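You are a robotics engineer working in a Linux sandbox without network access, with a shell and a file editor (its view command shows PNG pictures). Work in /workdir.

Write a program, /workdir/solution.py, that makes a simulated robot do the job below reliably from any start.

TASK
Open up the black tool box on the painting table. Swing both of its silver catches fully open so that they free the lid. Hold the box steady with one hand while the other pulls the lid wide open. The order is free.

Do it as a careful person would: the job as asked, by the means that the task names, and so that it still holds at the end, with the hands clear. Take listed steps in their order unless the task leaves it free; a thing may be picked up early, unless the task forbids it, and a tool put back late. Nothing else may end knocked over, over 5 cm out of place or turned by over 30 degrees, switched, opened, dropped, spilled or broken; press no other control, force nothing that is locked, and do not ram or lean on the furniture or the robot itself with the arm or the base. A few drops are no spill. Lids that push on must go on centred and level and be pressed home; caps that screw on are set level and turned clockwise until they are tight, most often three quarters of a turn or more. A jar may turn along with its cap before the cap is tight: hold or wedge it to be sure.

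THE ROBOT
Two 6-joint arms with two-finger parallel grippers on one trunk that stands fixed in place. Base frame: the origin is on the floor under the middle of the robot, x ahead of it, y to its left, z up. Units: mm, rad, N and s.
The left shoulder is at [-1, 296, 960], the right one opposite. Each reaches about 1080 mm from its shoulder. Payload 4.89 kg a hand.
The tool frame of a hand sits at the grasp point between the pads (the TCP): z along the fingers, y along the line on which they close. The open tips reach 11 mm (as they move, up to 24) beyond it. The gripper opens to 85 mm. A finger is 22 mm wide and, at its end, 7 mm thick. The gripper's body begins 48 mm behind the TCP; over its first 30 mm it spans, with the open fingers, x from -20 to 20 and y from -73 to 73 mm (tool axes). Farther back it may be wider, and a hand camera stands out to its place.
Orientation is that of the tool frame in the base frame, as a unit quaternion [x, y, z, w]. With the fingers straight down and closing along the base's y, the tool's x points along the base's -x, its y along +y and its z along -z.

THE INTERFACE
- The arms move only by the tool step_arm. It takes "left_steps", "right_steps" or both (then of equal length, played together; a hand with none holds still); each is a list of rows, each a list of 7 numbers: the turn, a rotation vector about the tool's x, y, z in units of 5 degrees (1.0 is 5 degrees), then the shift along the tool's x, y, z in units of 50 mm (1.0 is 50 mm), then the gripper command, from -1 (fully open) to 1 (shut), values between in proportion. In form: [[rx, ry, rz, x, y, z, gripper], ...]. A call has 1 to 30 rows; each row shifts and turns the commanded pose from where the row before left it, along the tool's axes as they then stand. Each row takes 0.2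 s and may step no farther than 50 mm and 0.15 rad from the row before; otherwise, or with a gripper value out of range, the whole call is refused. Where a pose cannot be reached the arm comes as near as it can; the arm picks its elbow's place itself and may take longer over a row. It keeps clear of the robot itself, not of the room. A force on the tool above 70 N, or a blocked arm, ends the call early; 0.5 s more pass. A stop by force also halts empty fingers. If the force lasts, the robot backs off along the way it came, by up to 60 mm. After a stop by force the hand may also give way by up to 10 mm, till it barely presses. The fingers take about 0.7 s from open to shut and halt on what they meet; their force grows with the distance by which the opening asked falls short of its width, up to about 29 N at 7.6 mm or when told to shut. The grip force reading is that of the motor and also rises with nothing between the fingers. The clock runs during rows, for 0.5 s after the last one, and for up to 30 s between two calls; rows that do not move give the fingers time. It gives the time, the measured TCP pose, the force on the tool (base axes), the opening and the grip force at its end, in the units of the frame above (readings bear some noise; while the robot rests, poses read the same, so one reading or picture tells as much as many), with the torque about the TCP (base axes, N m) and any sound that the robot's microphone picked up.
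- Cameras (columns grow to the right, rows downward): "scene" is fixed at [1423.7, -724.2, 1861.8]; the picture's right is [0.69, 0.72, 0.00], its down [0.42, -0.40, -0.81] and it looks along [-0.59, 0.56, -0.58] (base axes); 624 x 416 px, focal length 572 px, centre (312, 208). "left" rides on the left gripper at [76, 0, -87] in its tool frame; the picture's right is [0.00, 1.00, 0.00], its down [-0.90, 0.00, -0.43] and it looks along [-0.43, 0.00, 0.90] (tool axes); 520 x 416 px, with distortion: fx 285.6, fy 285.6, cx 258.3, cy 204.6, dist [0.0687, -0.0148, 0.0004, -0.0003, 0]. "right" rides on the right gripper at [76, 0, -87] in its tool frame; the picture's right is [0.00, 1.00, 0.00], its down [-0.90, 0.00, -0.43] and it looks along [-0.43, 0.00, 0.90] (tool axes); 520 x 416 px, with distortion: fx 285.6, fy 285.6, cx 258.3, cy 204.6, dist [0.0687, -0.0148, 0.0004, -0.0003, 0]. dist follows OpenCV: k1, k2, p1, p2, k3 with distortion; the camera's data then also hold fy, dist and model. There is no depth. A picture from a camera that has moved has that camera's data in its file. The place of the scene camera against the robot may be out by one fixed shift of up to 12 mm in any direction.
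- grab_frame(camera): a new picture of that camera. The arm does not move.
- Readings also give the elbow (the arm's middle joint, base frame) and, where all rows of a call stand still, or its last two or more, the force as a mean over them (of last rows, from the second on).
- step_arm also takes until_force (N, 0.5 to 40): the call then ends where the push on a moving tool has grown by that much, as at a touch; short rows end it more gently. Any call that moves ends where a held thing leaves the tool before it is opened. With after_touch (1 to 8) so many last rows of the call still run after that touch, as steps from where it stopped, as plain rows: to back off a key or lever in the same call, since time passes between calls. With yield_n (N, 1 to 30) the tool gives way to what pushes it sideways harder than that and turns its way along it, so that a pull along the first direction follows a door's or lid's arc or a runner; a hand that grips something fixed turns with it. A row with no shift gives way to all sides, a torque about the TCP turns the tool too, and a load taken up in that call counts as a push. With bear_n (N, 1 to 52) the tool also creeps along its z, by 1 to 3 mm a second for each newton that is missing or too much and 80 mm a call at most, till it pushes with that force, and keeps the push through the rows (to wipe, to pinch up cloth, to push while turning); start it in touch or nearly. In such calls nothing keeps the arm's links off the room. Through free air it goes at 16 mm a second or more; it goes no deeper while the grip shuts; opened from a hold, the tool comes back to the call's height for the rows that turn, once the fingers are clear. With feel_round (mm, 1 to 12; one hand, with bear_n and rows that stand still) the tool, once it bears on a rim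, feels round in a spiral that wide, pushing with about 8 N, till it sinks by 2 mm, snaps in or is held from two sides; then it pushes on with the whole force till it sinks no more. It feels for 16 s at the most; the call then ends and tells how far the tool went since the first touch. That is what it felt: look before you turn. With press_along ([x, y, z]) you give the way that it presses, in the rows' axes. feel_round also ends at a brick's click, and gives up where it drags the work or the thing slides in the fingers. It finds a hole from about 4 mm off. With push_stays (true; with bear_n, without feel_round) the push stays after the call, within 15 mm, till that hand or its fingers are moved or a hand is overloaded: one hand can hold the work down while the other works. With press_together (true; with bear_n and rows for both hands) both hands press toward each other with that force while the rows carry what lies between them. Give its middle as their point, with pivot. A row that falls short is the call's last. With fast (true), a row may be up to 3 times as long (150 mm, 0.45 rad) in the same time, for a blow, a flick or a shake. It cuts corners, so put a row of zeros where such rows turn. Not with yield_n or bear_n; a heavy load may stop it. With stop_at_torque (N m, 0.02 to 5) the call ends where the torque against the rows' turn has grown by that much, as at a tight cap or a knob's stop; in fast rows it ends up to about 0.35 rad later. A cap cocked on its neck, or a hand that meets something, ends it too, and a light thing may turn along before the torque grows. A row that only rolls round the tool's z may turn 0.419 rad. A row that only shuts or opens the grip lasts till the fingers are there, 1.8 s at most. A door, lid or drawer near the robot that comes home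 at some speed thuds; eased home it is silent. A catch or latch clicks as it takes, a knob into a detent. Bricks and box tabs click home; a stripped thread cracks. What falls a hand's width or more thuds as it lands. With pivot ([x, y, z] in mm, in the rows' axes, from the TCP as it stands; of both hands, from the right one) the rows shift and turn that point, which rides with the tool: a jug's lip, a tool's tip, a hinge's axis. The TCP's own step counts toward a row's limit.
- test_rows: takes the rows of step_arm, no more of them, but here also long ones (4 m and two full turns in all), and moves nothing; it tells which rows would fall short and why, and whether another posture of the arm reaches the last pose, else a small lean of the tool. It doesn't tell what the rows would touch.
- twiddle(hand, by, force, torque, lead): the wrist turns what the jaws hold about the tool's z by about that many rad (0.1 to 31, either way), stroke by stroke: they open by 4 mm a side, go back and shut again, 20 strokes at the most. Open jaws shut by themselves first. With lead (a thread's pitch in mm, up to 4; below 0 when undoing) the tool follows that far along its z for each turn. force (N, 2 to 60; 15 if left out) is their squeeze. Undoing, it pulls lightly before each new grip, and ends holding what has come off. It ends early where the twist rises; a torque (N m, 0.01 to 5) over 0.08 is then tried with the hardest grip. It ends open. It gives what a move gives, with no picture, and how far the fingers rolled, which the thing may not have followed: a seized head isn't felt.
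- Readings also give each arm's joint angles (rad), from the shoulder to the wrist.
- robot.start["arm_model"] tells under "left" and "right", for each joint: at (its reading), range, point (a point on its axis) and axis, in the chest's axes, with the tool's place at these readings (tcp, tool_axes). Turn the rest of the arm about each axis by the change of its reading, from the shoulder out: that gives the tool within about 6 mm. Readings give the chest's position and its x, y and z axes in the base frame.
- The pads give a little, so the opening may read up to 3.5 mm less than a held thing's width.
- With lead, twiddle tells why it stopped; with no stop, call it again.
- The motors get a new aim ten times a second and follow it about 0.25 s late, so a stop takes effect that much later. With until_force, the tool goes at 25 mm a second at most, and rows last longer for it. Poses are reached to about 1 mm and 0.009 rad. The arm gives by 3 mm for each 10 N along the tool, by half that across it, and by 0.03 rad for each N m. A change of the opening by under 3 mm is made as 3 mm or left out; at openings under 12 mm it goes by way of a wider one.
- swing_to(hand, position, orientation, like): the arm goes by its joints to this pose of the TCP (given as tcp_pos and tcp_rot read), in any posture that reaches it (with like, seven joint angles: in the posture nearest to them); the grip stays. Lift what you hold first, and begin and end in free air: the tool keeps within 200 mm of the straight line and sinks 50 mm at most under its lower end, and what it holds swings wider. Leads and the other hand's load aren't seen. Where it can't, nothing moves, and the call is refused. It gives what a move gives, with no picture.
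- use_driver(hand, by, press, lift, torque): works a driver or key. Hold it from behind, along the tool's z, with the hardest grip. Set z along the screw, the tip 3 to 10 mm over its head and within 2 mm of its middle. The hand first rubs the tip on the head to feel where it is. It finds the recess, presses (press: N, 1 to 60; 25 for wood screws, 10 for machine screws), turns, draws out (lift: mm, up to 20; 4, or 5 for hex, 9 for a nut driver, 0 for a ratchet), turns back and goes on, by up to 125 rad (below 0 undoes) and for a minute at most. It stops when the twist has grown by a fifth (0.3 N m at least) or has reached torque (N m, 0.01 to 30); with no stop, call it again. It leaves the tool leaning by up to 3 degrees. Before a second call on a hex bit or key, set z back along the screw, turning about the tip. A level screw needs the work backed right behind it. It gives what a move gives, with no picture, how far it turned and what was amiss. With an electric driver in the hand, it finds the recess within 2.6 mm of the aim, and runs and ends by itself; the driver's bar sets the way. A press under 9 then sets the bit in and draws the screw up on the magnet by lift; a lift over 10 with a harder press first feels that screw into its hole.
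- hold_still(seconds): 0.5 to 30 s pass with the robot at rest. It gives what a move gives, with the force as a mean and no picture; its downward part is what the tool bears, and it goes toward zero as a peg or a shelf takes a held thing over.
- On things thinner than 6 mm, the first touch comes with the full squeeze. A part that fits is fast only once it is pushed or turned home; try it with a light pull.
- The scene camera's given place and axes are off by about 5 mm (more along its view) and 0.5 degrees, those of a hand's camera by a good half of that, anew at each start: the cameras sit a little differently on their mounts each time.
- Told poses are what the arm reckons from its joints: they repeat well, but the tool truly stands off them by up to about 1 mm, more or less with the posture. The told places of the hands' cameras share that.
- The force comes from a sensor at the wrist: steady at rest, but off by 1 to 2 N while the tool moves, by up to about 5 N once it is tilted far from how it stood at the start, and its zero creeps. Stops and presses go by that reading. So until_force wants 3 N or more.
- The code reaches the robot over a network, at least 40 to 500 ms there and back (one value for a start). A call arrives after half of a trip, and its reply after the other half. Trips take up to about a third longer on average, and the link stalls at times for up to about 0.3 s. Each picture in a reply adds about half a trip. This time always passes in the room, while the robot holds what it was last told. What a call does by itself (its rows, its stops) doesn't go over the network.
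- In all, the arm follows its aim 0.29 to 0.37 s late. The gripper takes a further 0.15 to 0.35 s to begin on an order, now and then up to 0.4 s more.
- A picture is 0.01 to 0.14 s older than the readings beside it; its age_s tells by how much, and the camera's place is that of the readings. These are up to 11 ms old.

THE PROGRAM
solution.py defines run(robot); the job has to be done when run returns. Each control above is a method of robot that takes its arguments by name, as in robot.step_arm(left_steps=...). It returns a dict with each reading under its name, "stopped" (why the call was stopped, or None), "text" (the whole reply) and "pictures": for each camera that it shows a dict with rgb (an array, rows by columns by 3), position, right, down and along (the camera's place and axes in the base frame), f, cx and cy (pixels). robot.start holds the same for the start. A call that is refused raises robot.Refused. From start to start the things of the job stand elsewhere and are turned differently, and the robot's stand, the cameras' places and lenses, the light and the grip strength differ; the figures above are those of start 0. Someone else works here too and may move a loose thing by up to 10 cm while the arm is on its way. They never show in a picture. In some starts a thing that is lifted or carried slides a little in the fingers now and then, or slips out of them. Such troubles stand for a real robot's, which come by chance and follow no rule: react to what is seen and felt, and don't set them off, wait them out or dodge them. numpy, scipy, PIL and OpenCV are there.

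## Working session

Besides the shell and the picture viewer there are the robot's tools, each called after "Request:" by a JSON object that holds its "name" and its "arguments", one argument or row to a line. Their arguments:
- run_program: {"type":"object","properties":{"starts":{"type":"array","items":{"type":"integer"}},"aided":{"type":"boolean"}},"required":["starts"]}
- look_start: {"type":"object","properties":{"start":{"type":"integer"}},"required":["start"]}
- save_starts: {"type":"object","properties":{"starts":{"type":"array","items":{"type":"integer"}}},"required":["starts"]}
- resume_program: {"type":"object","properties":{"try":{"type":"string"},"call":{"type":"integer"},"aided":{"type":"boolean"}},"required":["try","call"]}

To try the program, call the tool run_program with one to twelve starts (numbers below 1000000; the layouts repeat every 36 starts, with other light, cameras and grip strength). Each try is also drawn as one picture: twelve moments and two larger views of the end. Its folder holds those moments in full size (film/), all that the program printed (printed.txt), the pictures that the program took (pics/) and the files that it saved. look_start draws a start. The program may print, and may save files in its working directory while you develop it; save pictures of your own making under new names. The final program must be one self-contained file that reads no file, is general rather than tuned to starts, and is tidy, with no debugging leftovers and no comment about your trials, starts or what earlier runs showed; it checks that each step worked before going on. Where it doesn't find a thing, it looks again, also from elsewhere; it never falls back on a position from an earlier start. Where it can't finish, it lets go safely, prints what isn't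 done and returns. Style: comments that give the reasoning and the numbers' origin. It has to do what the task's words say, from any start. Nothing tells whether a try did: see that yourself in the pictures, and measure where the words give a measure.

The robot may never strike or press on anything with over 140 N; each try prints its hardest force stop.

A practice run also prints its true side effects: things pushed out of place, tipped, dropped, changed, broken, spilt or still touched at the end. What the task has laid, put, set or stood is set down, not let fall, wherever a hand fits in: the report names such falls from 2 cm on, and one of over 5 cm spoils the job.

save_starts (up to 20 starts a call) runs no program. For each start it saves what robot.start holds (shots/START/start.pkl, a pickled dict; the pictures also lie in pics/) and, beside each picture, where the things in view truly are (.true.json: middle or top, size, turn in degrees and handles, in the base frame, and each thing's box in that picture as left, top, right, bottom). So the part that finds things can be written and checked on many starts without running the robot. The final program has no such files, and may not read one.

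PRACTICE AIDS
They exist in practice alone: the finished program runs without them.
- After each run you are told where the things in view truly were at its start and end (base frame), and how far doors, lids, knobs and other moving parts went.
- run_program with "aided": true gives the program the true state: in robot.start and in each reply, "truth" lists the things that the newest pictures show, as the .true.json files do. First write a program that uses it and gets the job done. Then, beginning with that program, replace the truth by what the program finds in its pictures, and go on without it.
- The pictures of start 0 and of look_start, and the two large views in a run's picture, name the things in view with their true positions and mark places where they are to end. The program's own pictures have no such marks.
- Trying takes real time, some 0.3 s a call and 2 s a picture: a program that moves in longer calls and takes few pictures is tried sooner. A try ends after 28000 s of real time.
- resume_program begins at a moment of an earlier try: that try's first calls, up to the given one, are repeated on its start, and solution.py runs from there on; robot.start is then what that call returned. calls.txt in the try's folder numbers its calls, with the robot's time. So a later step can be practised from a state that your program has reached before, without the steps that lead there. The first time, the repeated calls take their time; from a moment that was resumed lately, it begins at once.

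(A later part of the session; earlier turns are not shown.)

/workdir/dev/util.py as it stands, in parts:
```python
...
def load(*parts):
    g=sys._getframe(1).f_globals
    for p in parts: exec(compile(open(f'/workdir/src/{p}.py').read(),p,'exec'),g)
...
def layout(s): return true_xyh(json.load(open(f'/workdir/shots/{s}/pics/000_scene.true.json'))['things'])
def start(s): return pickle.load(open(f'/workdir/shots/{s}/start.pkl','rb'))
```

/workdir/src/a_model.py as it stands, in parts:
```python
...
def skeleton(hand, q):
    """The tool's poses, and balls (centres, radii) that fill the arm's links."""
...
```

View /workdir/pics/z.png

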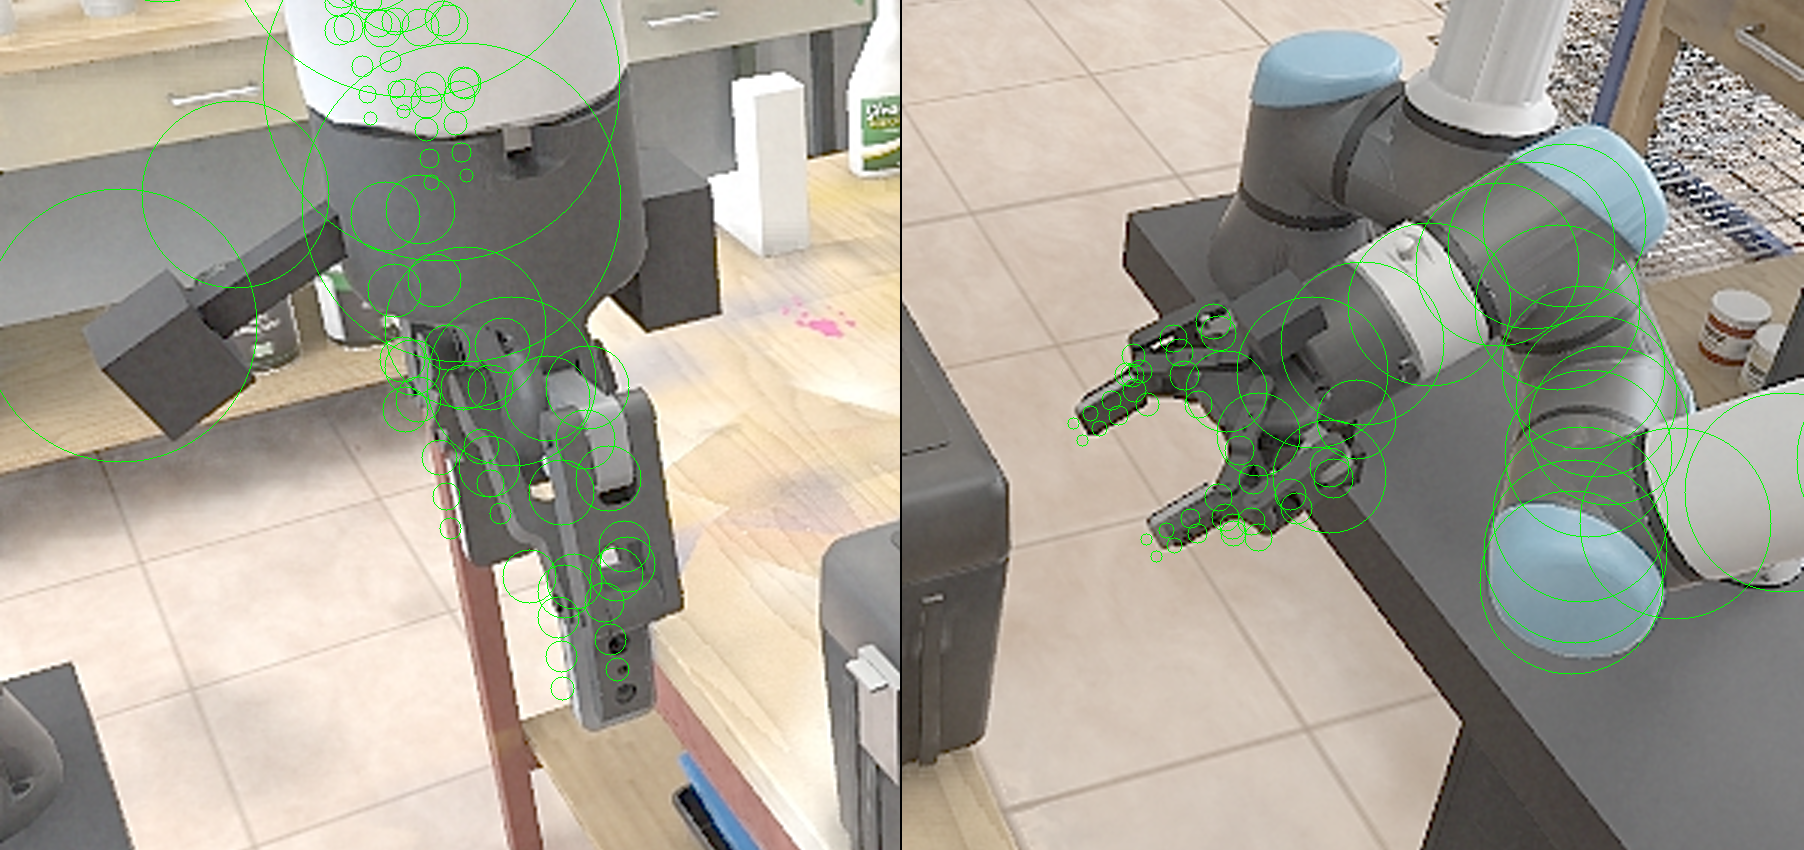

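```bash
cd /workdir; ls; ls src dev runs; cat src/0_head.py; cat src/a_model.py
```

```text
dev
pics
runs
shots
solution.py
src
start0
summ.py
dev:
base.py
cam.py
e1.py
kin.py
mont.py
t.py
util.py

runs:
002_start1
004_start28
005_start4
006_start28
007_start29
008_start29
009_start29
010_start29
011_start29
012_start29
013_start29
014_start12

src:
0_head.py
a_model.py
"""Open the black tool box: both catches, then the lid, with the other hand holding the box."""
import functools
import itertools
from dataclasses import dataclass, field

import cv2
import numpy as np
from scipy.spatial.distance import cdist
from scipy.spatial.transform import Rotation

# --------------------------------------------------------------------------------------
# Frames. Lengths are in mm, forces in N, and angles in degrees except for joint angles.
# --------------------------------------------------------------------------------------
HANDS = ("left", "right")
OTHER = {"left": "right", "right": "left"}
X, Y, Z = np.eye(3)


def unit(v):
    v = np.asarray(v, float)
    return v / np.linalg.norm(v, axis=-1, keepdims=True)


def dot(a, b):
    return np.sum(a * b, axis=-1)


def spin(axis, degrees):
    return Rotation.from_rotvec(unit(axis) * np.radians(degrees)).as_matrix()


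def pose(axes=np.eye(3), place=(0, 0, 0)):
    T = np.eye(4)
    T[:3, :3], T[:3, 3] = axes, place
    return T


def shifted(T, by):
    return pose(place=by) @ T


def carry(T, points):
    return np.asarray(points, float) @ T[:3, :3].T + T[:3, 3]


def axes_from(z, x):
    """Tool axes with the fingers along z and the camera's side as near to x as can be."""
    z = unit(z)
    y = unit(np.cross(z, x))
    return np.column_stack([np.cross(y, z), y, z])


# --------------------------------------------------------------------------------------
# The tool box, in its own frame: origin on the table under its middle, x along its length,
# y toward the catches, z up. The sizes were measured with the fingertips and hand cameras.
# --------------------------------------------------------------------------------------
TABLE_Z = 880.0
HALF_LENGTH, HALF_WIDTH, RIM_Z, LID_TOP_Z = 230.0, 100.0, 163.5, 219.5
WALL = 4.0
HINGE = np.array([0.0, -106.0, 164.0])
LID_OPEN = 105.0
HANDLE_Z, HANDLE_RADIUS = 227.0, 11.0
CATCH_X = (-129.0, 129.0)
CATCH_PIVOT = np.array([0.0, 104.5, 128.0])
CATCH_OPEN = 70.0


def hinged(point, degrees):
    R = spin(X, degrees)
    return pose(R, point - R @ point)


def lid_at(degrees):
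    return hinged(HINGE, degrees)


def catch_at(x, degrees):
    return shifted(hinged(CATCH_PIVOT, -degrees), x * X)


def box_frame(x, y, heading, z=TABLE_Z):
    return pose(spin(Z, heading), (x, y, z))


def gap_to_block(points, low, high):
    """Signed distance from points to an upright block."""
    out = np.abs(points - np.add(low, high) / 2) - np.subtract(high, low) / 2
    return np.linalg.norm(np.maximum(out, 0), axis=-1) + np.minimum(out.max(axis=-1), 0)


def gap_to_body(points):
    return gap_to_block(points, (-HALF_LENGTH, -HALF_WIDTH, 0), (HALF_LENGTH, HALF_WIDTH, RIM_Z))


def gap_to_lid(points, degrees):
    """Rows of points, each against the lid at its own angle."""
    a = np.radians(np.reshape(degrees, (-1, 1)))
    y, z = points[..., 1] - HINGE[1], points[..., 2] - HINGE[2]
    y, z = y * np.cos(a) + z * np.sin(a) + HINGE[1], z * np.cos(a) - y * np.sin(a) + HINGE[2]
    # The lid's walls lean inward by 5 mm over its height.
    lean = np.clip((z - RIM_Z) / (LID_TOP_Z - RIM_Z), 0, 1) * 5
    p = np.stack([np.abs(points[..., 0]) + lean, np.abs(y) + lean, z], axis=-1)
    shell = gap_to_block(p, (-HALF_LENGTH, -HALF_WIDTH, RIM_Z), (HALF_LENGTH, HALF_WIDTH, LID_TOP_Z))
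    bar = np.stack([np.maximum(p[..., 0] - 90, 0), y, z - HANDLE_Z], axis=-1)
    return np.minimum(shell, np.linalg.norm(bar, axis=-1) - HANDLE_RADIUS)


def gap_to_catch(points, x, degrees):
    return gap_to_block(carry(np.linalg.inv(catch_at(x, degrees)), points),
                        (-24, 103, 124), (24, 125, 195))


def gap_to_room(points, box):
    """Distance to the table, what lies on it, and the robot's own stand.

    Near the box there are only flat things (dishes and sponges, under 40 mm). The drill, the
    bottle and the like (up to 270 mm) stand on the far part of the table, over 280 mm from the box.
    """
    local = carry(np.linalg.inv(box), points)
    height = local[..., 2]
    away = np.hypot(np.maximum(np.abs(local[..., 0]) - HALF_LENGTH, 0),
                    np.maximum(np.abs(local[..., 1]) - HALF_WIDTH, 0))
    tall = np.maximum(height - 270, np.maximum(280 - away, 850 - points[..., 0]))
    post = np.hypot(points[..., 0], points[..., 1]) - 40
    return np.minimum(height - 40, np.minimum(tall, post))


# --------------------------------------------------------------------------------------
# The arms. Link lengths and joint ranges are those of robot.start["arm_model"]; the left
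# arm is the mirror image of the right one. All of these take stacks of poses or postures.
# --------------------------------------------------------------------------------------
ARM_BASE = np.array([60.0, -420.0, 960.0])
UPPER_ARM, FOREARM, WRIST_SIDE, WRIST_DROP, WRIST_TO_TCP = 425.0, 392.0, 134.0, 100.0, 242.0
MIRROR = {"right": np.array([1.0, 1.0, 1.0]), "left": np.array([1.0, -1.0, 1.0])}
# The joint ranges, narrowed so that neither the elbow nor the wrist is ever stretched straight.
JOINT_LOW = np.array([-1.6, -1.0, 0.22, -1.05, 0.3, -2.95])
JOINT_HIGH = np.array([1.6, 1.8, 2.7, 4.6, 2.84, 2.95])


def arm_plane(heading):
    flat = np.zeros_like(heading)
    return (np.stack([np.cos(heading), np.sin(heading), flat], axis=-1),
            np.stack([-np.sin(heading), np.cos(heading), flat], axis=-1))


def skeleton(hand, q):
    """The tool's poses, and balls (centres, radii) that fill the arm's links."""
    q = np.atleast_2d(q)
    out, side = arm_plane(q[:, 0])
    sin, cos = lambda a: np.sin(a)[:, None], lambda a: np.cos(a)[:, None]
    elbow = ARM_BASE + UPPER_ARM * (sin(q[:, 1]) * out + cos(q[:, 1]) * Z)
    wrist1 = elbow + FOREARM * (sin(q[:, 1] + q[:, 2]) * out + cos(q[:, 1] + q[:, 2]) * Z)
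    wrist2 = wrist1 + WRIST_SIDE * side
    tilt = q[:, 1] + q[:, 2] - q[:, 3]
    link = cos(tilt) * out - sin(tilt) * Z
    wrist3 = wrist2 + WRIST_DROP * link
    z = (-sin(tilt) * out - cos(tilt) * Z) * sin(q[:, 4]) + side * cos(q[:, 4])
    x = -link * cos(q[:, 5]) - np.cross(z, link) * sin(q[:, 5])
    links = ((ARM_BASE + 138 * side, elbow + 138 * side, 56, 7),
             (elbow - 10 * side, elbow + 150 * side, 62, 3),
             (elbow + 7 * side, wrist1 + 7 * side, 45, 9),
             (wrist1 - 15 * side, wrist2, 44, 4),
             (wrist2 - 20 * link, wrist3, 44, 4),
             (wrist3 - 20 * z, wrist3 + 100 * z, 43, 4))
    centres = np.stack([a + (b - a) * s for a, b, _, n in links for s in np.linspace(0, 1, n)], axis=1)
    radii = np.concatenate([[r] * n for _, _, r, n in links])
    m = MIRROR[hand]
    T = np.tile(np.eye(4), (len(q), 1, 1))
    T[:, :3, 0], T[:, :3, 1], T[:, :3, 2] = x * m, np.cross(z * m, x * m), z * m
    T[:, :3, 3] = (wrist3 + WRIST_TO_TCP * z) * m
    return T, centres * m, radii


def postures(hand, T):
    """Joint angles (elbow up, wrist as at the start) and the slack to the nearest joint limit."""
    T = np.reshape(T, (-1, 4, 4))
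    x, z, place = (T[:, :3, i] * MIRROR[hand] for i in (0, 2, 3))
    wrist3 = place - WRIST_TO_TCP * z - ARM_BASE
    radius = np.maximum(np.hypot(wrist3[:, 0], wrist3[:, 1]), WRIST_SIDE)
    heading = np.arctan2(wrist3[:, 1], wrist3[:, 0]) - np.arcsin(WRIST_SIDE / radius)
    out, side = arm_plane(heading)
    tilt = np.arctan2(-dot(z, out), -z[:, 2])
    link = np.cos(tilt)[:, None] * out - np.sin(tilt)[:, None] * Z
    wrist1 = wrist3 - WRIST_DROP * link
    ahead, up = dot(wrist1, out), wrist1[:, 2]
    bend = np.arccos(np.clip((ahead ** 2 + up ** 2 - UPPER_ARM ** 2 - FOREARM ** 2)
                             / (2 * UPPER_ARM * FOREARM), -1, 1))
    lift = np.arctan2(ahead, up) - np.arctan2(FOREARM * np.sin(bend), UPPER_ARM + FOREARM * np.cos(bend))
    q = np.stack([heading, lift, bend, (lift + bend - tilt + 1.35) % (2 * np.pi) - 1.35,
                  np.arccos(np.clip(dot(z, side), -1, 1)),
                  np.arctan2(-dot(x, np.cross(z, link)), -dot(x, link))], axis=-1)
    return q, np.minimum(q - JOINT_LOW, JOINT_HIGH - q).min(axis=-1)


def tip_reach(opening):
    """How far the tips stand beyond the TCP: they ride on 57.5 mm links, from 11 mm when open."""
    return np.sqrt(57.5 ** 2 - (opening / 2 - 5.5) ** 2) - 33


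@functools.lru_cache(maxsize=None)
def hand_balls(opening):
    """Balls (x, y, z, radius) that fill the gripper and its camera. The pads come first."""
    pad, tip = opening / 2, tip_reach(opening)
    knuckle = (55 + 7 * opening / 85, -63 - 24 * opening / 85)
    quarter = ((8, pad + 4, tip - 3, 3.5), (7, pad + 4.5, tip - 14, 4.5), (6.5, pad + 5.5, tip - 27, 5.5),
               (13, pad + 8, tip - 44, 7), (7, pad + 26, tip - 51, 7), (7, pad + 16, tip - 42, 7),
               (13, pad / 2 + 10, tip / 2 - 61, 8), (5, *knuckle, 10),
               (6, (pad + 26 + knuckle[0]) / 2, (tip - 51 + knuckle[1]) / 2, 8))
    balls = [(sx * x, sy * y, z, r) for x, y, z, r in quarter for sx in (1, -1) for sy in (1, -1)]
    balls += [(0, 18, -70, 22), (0, -18, -70, 22), (0, 0, -112, 40), (84, 0, -100, 32), (52, 0, -125, 22)]
    return np.array(balls)


PAD_BALLS = 12


def arm_balls(hand, q, opening):
    """Centres and radii of the balls of gripper and arm, for each posture."""
    T, centres, radii = skeleton(hand, q)
    grip = np.array([hand_balls(round(float(w))) for w in np.broadcast_to(opening, len(T))])
    placed = np.einsum("nij,nkj->nki", T[:, :3, :3], grip[..., :3]) + T[:, None, :3, 3]
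    return np.concatenate([placed, centres], axis=1), np.concatenate([grip[0, :, 3], radii])


def gap_between(a, b):
    """The least distance between two sets of balls, over all their postures."""
    (ca, ra), (cb, rb) = a, b
    return float((cdist(ca.reshape(-1, 3), cb.reshape(-1, 3))
                  - np.tile(ra, len(ca))[:, None] - np.tile(rb, len(cb))).min())
```

```bash
cd /workdir; cat dev/util.py dev/cam.py dev/mont.py dev/base.py; cat dev/e1.py | head -120
```

```text
import pickle,json,sys,time,glob
import numpy as np,cv2
np.set_printoptions(precision=1,suppress=True,linewidth=170)
def load(*parts):
    g=sys._getframe(1).f_globals
    for p in parts: exec(compile(open(f'/workdir/src/{p}.py').read(),p,'exec'),g)
def true_xyh(truth):
    T={t['name']:t for t in truth}
    b=T['tool box']; l=T['tool box lid']; a=np.radians(b['yaw']-90)
    c=np.array(b['centre'][:2],float)
    if 'right tool box catch' in T and 'left tool box catch' in T:
        r,le=np.array(T['right tool box catch']['pivot']),np.array(T['left tool box catch']['pivot']);d=r-le;e=(r+le)/2-l['pivot']
        a=np.angle(complex(d[0],d[1])*-1j+complex(e[0],e[1]));v=np.array([np.cos(a),np.sin(a)])
        c=(c+(r+le)[:2]-209*v+np.array(l['pivot'][:2])+106*v)/4
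    return c[0],c[1],np.degrees(a)-90
def layout(s): return true_xyh(json.load(open(f'/workdir/shots/{s}/pics/000_scene.true.json'))['things'])
def start(s): return pickle.load(open(f'/workdir/shots/{s}/start.pkl','rb'))
def project(c,P):
    d=np.asarray(P,float)-c['position']; x=d@c['right'];y=d@c['down'];z=d@c['along']
    x=x/z;y=y/z
    if 'dist' in c:
        k1,k2,p1,p2,k3=c['dist']; r=x*x+y*y; k=1+k1*r+k2*r*r+k3*r**3
        x,y=x*k+2*p1*x*y+p2*(r+2*x*x),y*k+p1*(r+2*y*y)+2*p2*x*y
    return np.stack([c['f']*x+c['cx'],c.get('fy',c['f'])*y+c['cy']],-1)
def tf(T,P): return np.asarray(P,float)@T[:3,:3].T+T[:3,3]
def rect(c,B,ax,val,r0,r1,res,gam=0.6,grid=10):
    # orthographic view of plane coordinate[ax]=val in the box frame
    o=[i for i in range(3) if i!=ax]
    a=np.arange(r0[0],r0[1],1/res);b=np.arange(r1[1],r1[0],-1/res)
    P=np.zeros((len(b),len(a),3));P[...,ax]=val;P[...,o[0]]=a[None];P[...,o[1]]=b[:,None]
    uv=project(c,tf(B,P)).astype(np.float32)
    im=cv2.remap(c['rgb'],uv[...,0]-.5,uv[...,1]-.5,cv2.INTER_CUBIC)
    im=(255*(im/255.)**gam).astype(np.uint8)[...,::-1].copy();ov=im.copy()
    for g in range(int(np.ceil(r0[0]/grid))*grid,r0[1],grid):
        x=int((g-r0[0])*res);cv2.line(ov,(x,0),(x,im.shape[0]),(0,255,0),1)
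        if g%(2*grid)==0: cv2.putText(im,str(g),(x+2,12),0,.4,(0,0,255));cv2.putText(ov,str(g),(x+2,12),0,.4,(0,0,255))
    for g in range(int(np.ceil(r1[0]/grid))*grid,r1[1],grid):
        y=int((r1[1]-g)*res);cv2.line(ov,(0,y),(im.shape[1],y),(0,255,0),1)
        if g%(2*grid)==0: cv2.putText(im,str(g),(2,y-2),0,.4,(0,0,255));cv2.putText(ov,str(g),(2,y-2),0,.4,(0,0,255))
    return cv2.addWeighted(im,.75,ov,.25,0)
import sys,cv2,numpy as np
def mont(ims,out,cols=2,k=1,gam=0.6):
    ims=[cv2.resize((255*(im/255.)**gam).astype(np.uint8),None,fx=k,fy=k,interpolation=cv2.INTER_CUBIC) for im in ims]
    H=max(i.shape[0] for i in ims);W=max(i.shape[1] for i in ims)
    ims=[cv2.copyMakeBorder(i,0,H-i.shape[0],0,W-i.shape[1],0) for i in ims]
    while len(ims)%cols: ims.append(np.zeros_like(ims[0]))
    cv2.imwrite(out,np.vstack([np.hstack(ims[i:i+cols]) for i in range(0,len(ims),cols)]))
if __name__=='__main__':
    mont([cv2.imread(f) for f in sys.argv[4:]],'/workdir/pics/z.png',int(sys.argv[1]),float(sys.argv[2]),float(sys.argv[3]))
import numpy as np, cv2, pickle, json
from scipy.spatial.transform import Rotation as Rot
np.set_printoptions(precision=1,suppress=True,linewidth=160)
def unit(v):
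    v=np.asarray(v,float); return v/np.linalg.norm(v)
def pose(R,p):
    T=np.eye(4);T[:3,:3]=R;T[:3,3]=p;return T
def rot(ax,deg): return Rot.from_rotvec(unit(ax)*np.radians(deg)).as_matrix()
def frame(z,y=None,x=None):
    z=unit(z)
    if y is not None:
        x=unit(np.cross(y,z)); y=np.cross(z,x)
    else:
        y=unit(np.cross(z,x)); x=np.cross(y,z)
    return np.column_stack([x,y,z])
def true_box(truth):
    T={t['name']:t for t in truth}
    b=T['tool box']; l=T['tool box lid']
    a=np.radians(b['yaw']-90)
    if len(T)>=4 and abs(b['tilt'])<1:
        d=np.array(T['right tool box catch']['pivot'])-T['left tool box catch']['pivot']; e=np.mean([T['right tool box catch']['pivot'],T['left tool box catch']['pivot']],0)-l['pivot']
        a=np.angle(complex(d[0],d[1])*-1j+complex(e[0],e[1]))
    v=np.array([np.cos(a),np.sin(a),0]); u=np.cross(v,[0,0,1])
    return pose(np.column_stack([u,v,[0,0,1]]),[b['centre'][0],b['centre'][1],b['foot_top_z'][0]])
class Bot:
    def __init__(s,robot):
        s.r=robot; s.last=robot.start; s.g={'left':-1,'right':-1}; s.cmd={h:s.T(h) for h in s.g}
    def T(s,h): return pose(Rot.from_quat(s.last[h+'_tcp_rot']).as_matrix(),s.last[h+'_tcp_pos'])
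    def F(s,h): return np.array(s.last[h+'_contact_force'])
    def rows(s,A,B,g,step=45,turn=0.14):
        d=np.linalg.norm(B[:3,3]-A[:3,3]); rv=Rot.from_matrix(A[:3,:3].T@B[:3,:3]).as_rotvec()
        n=max(1,int(np.ceil(max(d/step,np.linalg.norm(rv)/turn))))
        out=[];R=A[:3,:3]
        for i in range(n):
            sh=R.T@(B[:3,3]-A[:3,3])/n
            out.append([*(np.degrees(rv/n)/5),*(sh/50),g]); R=R@Rot.from_rotvec(rv/n).as_matrix()
        return [[float(x) for x in r] for r in out]
    def path(s,h,Ts,g=None,step=45,turn=0.14,keep=False,**kw):
        if g is not None: s.g[h]=g
        A=s.cmd[h] if keep else s.T(h);rows=[];s.cmd[h]=Ts[-1]
        for B in Ts: rows+=s.rows(A,B,s.g[h],step,turn);A=B
        for i in range(0,len(rows),30):
            s.last=s.r.step_arm(**{h+'_steps':rows[i:i+30]},**kw)
            if s.last['stopped']: s.cmd[h]=s.T(h);break
        return s.last
    def rep(s,h,B,tag=''):
        Bi=np.linalg.inv(B);L=s.last
        print(h[0],tag,(Bi@s.T(h))[:3,3],'F',Bi[:3,:3]@s.F(h),'M',np.round(100*Bi[:3,:3]@L[h+'_wrist_torque']),'w',L[h+'_grip_width'],L[h+'_grasp_force'],[l[:60] for l in L['text'].split('\n') if not l.startswith(('left_','right_','chest','time')) and 'joints allow' not in l] or '')
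    def go(s,h,B,**kw): return s.path(h,[B],**kw)
    def grip(s,h,g):
        s.g[h]=g; s.last=s.r.step_arm(**{h+'_steps':[[0,0,0,0,0,0,g]]*2}); return s.last
    def swing(s,h,B,like=None):
        kw={} if like is None else dict(like=[float(x) for x in like])
        s.last=s.r.swing_to(hand=h,position=[float(x) for x in B[:3,3]],orientation=[float(x) for x in Rot.from_matrix(B[:3,:3]).as_quat()],**kw); return s.last
CAMP=np.array([76,0,-87.]); CAMR=np.column_stack([[0,1,0],unit([-.9033,0,-.429]),unit([-.429,0,.9033])])
def look(eye,at,xhint):
    Rc=frame(np.array(at,float)-eye,x=xhint)
    R=Rc@CAMR.T
    return pose(R,np.array(eye,float)-R@CAMP)
def turn_about(p,ax,deg):
    R=rot(ax,deg); return pose(R,np.array(p,float)-R@np.array(p,float))
def state(robot,cam='scene'):
    r=robot.grab_frame(camera=cam)
    return {t['name'].replace('tool box','').strip():(t.get('now') if 'now' in t else (t['centre'],t['yaw'],t['tilt'])) for t in r['truth'] if 'tool box' in t['name']}
def run(robot):
    b=Bot(robot); B=true_box(robot.start['truth'])
    h='left'
    R=frame([0,0,-1],x=[1,0,0])
    def P(u,v,z,R=R): return B@pose(R,[u,v,z])
    print(ik(h,P(0,0,330)))
    b.go(h,P(0,0,330),g=1)
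    def short(t): print(t,(np.linalg.inv(B)@b.T(h))[:3,3],b.F(h),b.last[h+'_grip_width'],bool(b.last['stopped']))
    for u,v in [(0,0),(60,0),(80,0),(90,0),(100,0),(110,0),(0,12),(0,15),(0,-15)]:
        b.go(h,P(u,v,285));b.go(h,P(u,v,240),until_force=3,step=3);short((u,v));T=b.T(h);T[2,3]=880+285;b.go(h,T)
    b.go(h,P(0,0,285),g=0)
    for z in [270,266,263,260,257,254,250,246]:
        b.go(h,P(0,0,z));b.grip(h,1);short(z);b.grip(h,0)
    # tip reach against opening
    for g in [-1,-.65,0,.5]:
        b.go(h,P(0,0,290),g=g);b.go(h,P(0,-50,290));b.go(h,P(0,-50,255));b.go(h,P(0,-50,220),until_force=3,step=3);short(g);b.go(h,P(0,-50,290))
    print(state(robot))
```

View /workdir/start0/pics/000_scene.png

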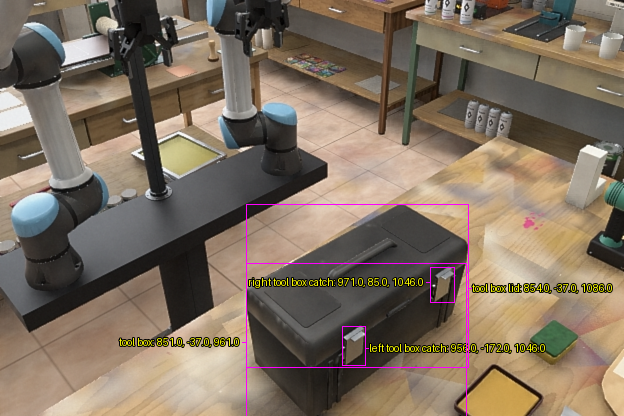

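```bash
cd /workdir; cat > dev/t.py <<'E'
from util import *
for s in range(36):
    x,y,h=layout(s); print(s,round(x),round(y),'psi',round((h+90+180)%360-180))
print(open('/workdir/shots/0/pics/000_scene.true.json').read()[:3500])
E
python3 dev/t.py; ls runs/013_start29 runs/013_start29/film; cat runs/013_start29/printed.txt | tail -30
```

```text
0 851 -37 psi -3
1 850 -175 psi -5
2 796 -21 psi 43
3 856 190 psi -152
4 764 -32 psi 91
5 746 232 psi 71
6 758 -122 psi 10
7 883 -6 psi 147
8 784 -132 psi 144
9 854 264 psi -136
10 731 18 psi -142
11 836 80 psi -73
12 717 236 psi 2
13 817 18 psi 35
14 789 67 psi 4
15 788 -32 psi 91
16 774 47 psi 136
17 785 -76 psi 77
18 777 -113 psi -50
19 889 166 psi -24
20 752 -54 psi 21
21 768 103 psi -144
22 768 274 psi 115
23 665 -236 psi -180
24 848 -42 psi -133
25 775 338 psi -100
26 844 -78 psi -82
27 843 97 psi -86
28 827 -168 psi -174
29 804 -66 psi 170
30 792 -82 psi -65
31 854 -167 psi 37
32 815 158 psi -61
33 806 -326 psi 173
34 754 203 psi -77
35 747 191 psi 136
{"time_s": 0.0, "things": [{"name": "left tool box catch", "centre": [956.0, -172.0, 1046.0], "handles": [[963.0, -172.0, 1071.0]], "moves": "turns", "axis": [0.06, 1.0, 0.0], "pivot": [948.0, -172.0, 1008.0], "now": 0.0, "shut_open": [0.0, 70.0], "box": [342, 326, 365, 365]}, {"name": "right tool box catch", "centre": [971.0, 85.0, 1046.0], "handles": [[978.0, 85.0, 1071.0]], "moves": "turns", "axis": [0.06, 1.0, 0.0], "pivot": [963.0, 86.0, 1008.0], "now": 0.0, "shut_open": [0.0, 70.0], "box": [430, 267, 454, 302]}, {"name": "tool box", "centre": [851.0, -37.0, 961.0], "size": [460.0, 208.0, 163.0], "yaw": 87.0, "tilt": 0, "foot_top_z": [880.0, 1043.0], "box": [246, 263, 466, 416]}, {"name": "tool box lid", "centre": [854.0, -37.0, 1086.0], "handles": [[958.0, -43.0, 1050.0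]], "moves": "turns", "axis": [-0.06, -1.0, 0.0], "pivot": [745.0, -31.0, 1044.0], "now": -0.0, "shut_open": [0.0, 105.0], "box": [246, 204, 468, 367]}]}
runs/013_start29:
calls.txt
film
film.png
pics
printed.txt
solution.py

runs/013_start29/film:
00_65s.png
01_65s.png
02_73s.png
03_79s.png
04_84s.png
05_91s.png
06_102s.png
07_107s.png
08_114s.png
09_120s.png
10_135s.png
11_135s.png
r touch [-150.1   40.5  243. ] F [ 0.1 -1.   3.6] M [ 9. 12. -1.] w 0.0 29.8 ['stopped in row 1 (right hand): the force on the tool changed']
r press [-150.8   41.3  241.6] F [ 1.3 -4.4 39.7] M [ 10. -35.  -8.] w 0.0 29.9 
l (40, 0) [ 48.4  62.  309.1] F [0.1 0.6 0.8] M [-6.  1.  1.] w 0.0 32.0 ['left hand out of reach, approached as far as the arm can: ro']
l (40, 15) [ 46.1  47.9 272.9] F [-0.5  0.5  0.2] M [-5. -7.  1.] w 0.0 32.7 ['left hand out of reach, approached as far as the arm can: ro']
l (40, 19) [ 45.8  47.  271.6] F [-0.   1.1 -0.3] M [-14.  -1.   2.] w 0.0 32.0 ['left hand out of reach, approached as far as the arm can: ro']
l (40, 50) [ 41.9  49.7 243.8] F [-0.2 -0.2  0.7] M [1. 1. 0.] w 0.0 31.7 ['stopped in row 11 (left hand): the force on the tool changed']
l (40, 90) [ 40.1  91.  243.4] F [-0.2  0.6  0.9] M [-2. -1.  2.] w 0.0 29.6 ['stopped in row 12 (left hand): the force on the tool changed']
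l (40, 100) [ 40.2  99.3 243.5] F [-0.1 -0.5  0.9] M [4. 2. 1.] w 0.0 30.6 ['stopped in row 12 (left hand): the force on the tool changed']
l (40, 104) [ 40.3 104.2 243.3] F [-0.7  0.4  2.1] M [-11.  -4.  -1.] w 0.0 30.6 ['stopped in row 12 (left hand): the force on the tool changed']
l (70, 0) [ 51.5  67.5 272.5] F [-0.2  0.6 -0.6] M [-8. -1.  1.] w 0.0 32.3 ['left hand out of reach, approached as far as the arm can: ro']
l (85, 0) [ 59.6  59.2 268.5] F [-0.4  0.8 -0.5] M [-12.  -4.   0.] w 0.0 32.2 ['left hand out of reach, approached as far as the arm can: ro']
l (95, 0) [ 67.1  51.2 264.9] F [-0.8  0.1  0.1] M [  0. -12.   2.] w 0.0 32.3 ['left hand out of reach, approached as far as the arm can: ro']
l (105, 0) [ 77.6  42.5 261.6] F [-0.5  0.6 -0.4] M [-8. -9.  2.] w 0.0 32.0 ['left hand out of reach, approached as far as the arm can: ro']
l (160, 0) [129.   19.4 243.8] F [-0.2  0.3  0.1] M [-2. -2.  0.] w 0.0 32.5 ['left hand out of reach, approached as far as the arm can: ro', 'stopped in row 15 (left hand): the force on the tool changed']
l (225, 0) [185.6   9.2 244. ] F [0.4 0.6 0.4] M [-0.  7.  1.] w 0.0 32.1 ['stopped in row 11 (left hand): the force on the tool changed']
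{'left  catch': 70.0, '': ([801.0, -66.0, 962.0], -100.0, 0), 'lid': -0.0}
```

```bash
cd /workdir; cat > dev/t.py <<'E'
from util import *
load('0_head','a_model')
np.set_printoptions(precision=2)
for s in range(0,36,3):
    st=start(s); t=json.load(open(f'/workdir/shots/{s}/pics/000_scene.true.json'))['things']
    b=[x for x in t if x['name']=='tool box'][0]
    e=[np.abs(skeleton(h,np.delete(st[h+'_joint angles'],2))[0][0,:3,3]-st[h+'_tcp_pos']).max() for h in HANDS]
    print(s,st['chest position'],b['foot_top_z'],np.array(e),np.delete(st['right_joint angles'],2))
print(st['arm_model']['right'])
E
python3 dev/t.py
```

```text
0 [-0.1, -0.0, 960.1] [880.0, 1043.0] [0.74 0.68] [ 0.34 -0.08  0.88  0.8   1.57  0.34]
3 [0.1, -0.1, 959.9] [880.0, 1043.0] [0.52 0.43] [0.53 0.05 0.93 0.98 1.57 0.53]
6 [0.1, 0.0, 960.0] [880.0, 1043.0] [0.23 0.8 ] [ 0.33 -0.18  1.13  0.96  1.57  0.33]
9 [0.1, -0.1, 960.2] [880.0, 1043.0] [0.46 0.36] [0.52 0.05 0.93 0.98 1.57 0.53]
12 [0.1, -0.1, 960.0] [880.0, 1043.0] [0.21 0.42] [0.54 0.06 0.92 0.98 1.58 0.54]
15 [-0.1, 0.1, 960.1] [880.0, 1043.0] [0.48 0.58] [0.49 0.01 0.97 0.98 1.57 0.49]
18 [0.2, -0.1, 959.9] [880.0, 1043.0] [0.38 0.66] [ 0.22 -0.19  0.96  0.77  1.57  0.22]
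21 [0.0, -0.0, 960.0] [880.0, 1043.0] [0.75 0.43] [ 0.38 -0.13  1.1   0.97  1.57  0.38]
24 [-0.1, 0.0, 960.1] [880.0, 1043.0] [0.6  0.69] [ 0.33 -0.18  1.13  0.96  1.57  0.33]
27 [0.1, 0.0, 960.1] [880.0, 1043.0] [0.43 0.22] [ 0.43 -0.07  1.04  0.98  1.57  0.43]
30 [0.0, 0.0, 960.1] [880.0, 1043.0] [0.59 0.31] [ 0.28 -0.23  1.17  0.95  1.57  0.29]
33 [0.1, -0.0, 960.2] [880.0, 1043.0] [0.94 0.49] [-0.26 -0.41  1.28  0.87  1.57 -0.26]
{'at': [-0.26075, -0.40422, 0.0, 1.27584, 0.87179, 1.57184, -0.26407], 'range': [[-2.96706, 2.96706], [-1.65806, 1.95477], [0.0, 0.0], [0.03491, 2.86234], [-1.15192, 4.76475], [-2.96706, 2.96706], [-3.05433, 3.05433]], 'point': [[60.0, -420.0, 0.0], [95.6, -286.7, 0.0], [95.6, -286.7, 0.0], [-99.7, -370.2, 390.8], [190.2, -447.5, 643.0], [222.9, -324.8, 643.0], [319.5, -350.7, 543.0]], 'axis': [[0.0, 0.0, 1.0], [0.2578, 0.9662, 0.0], [0.0, 0.0, 0.0], [0.2578, 0.9662, 0.0], [-0.2578, -0.9662, 0.0], [-0.9662, 0.2578, -0.0001], [-0.0001, -0.001, -1.0]], 'slides': [False, False, False, False, False, False, False], 'tcp': [319.5, -350.8, 401.0], 'tool_axes': [[-1.0, -0.0033, 0.0001], [-0.0033, 1.0, -0.001], [-0.0001, -0.001, -1.0]]}
```

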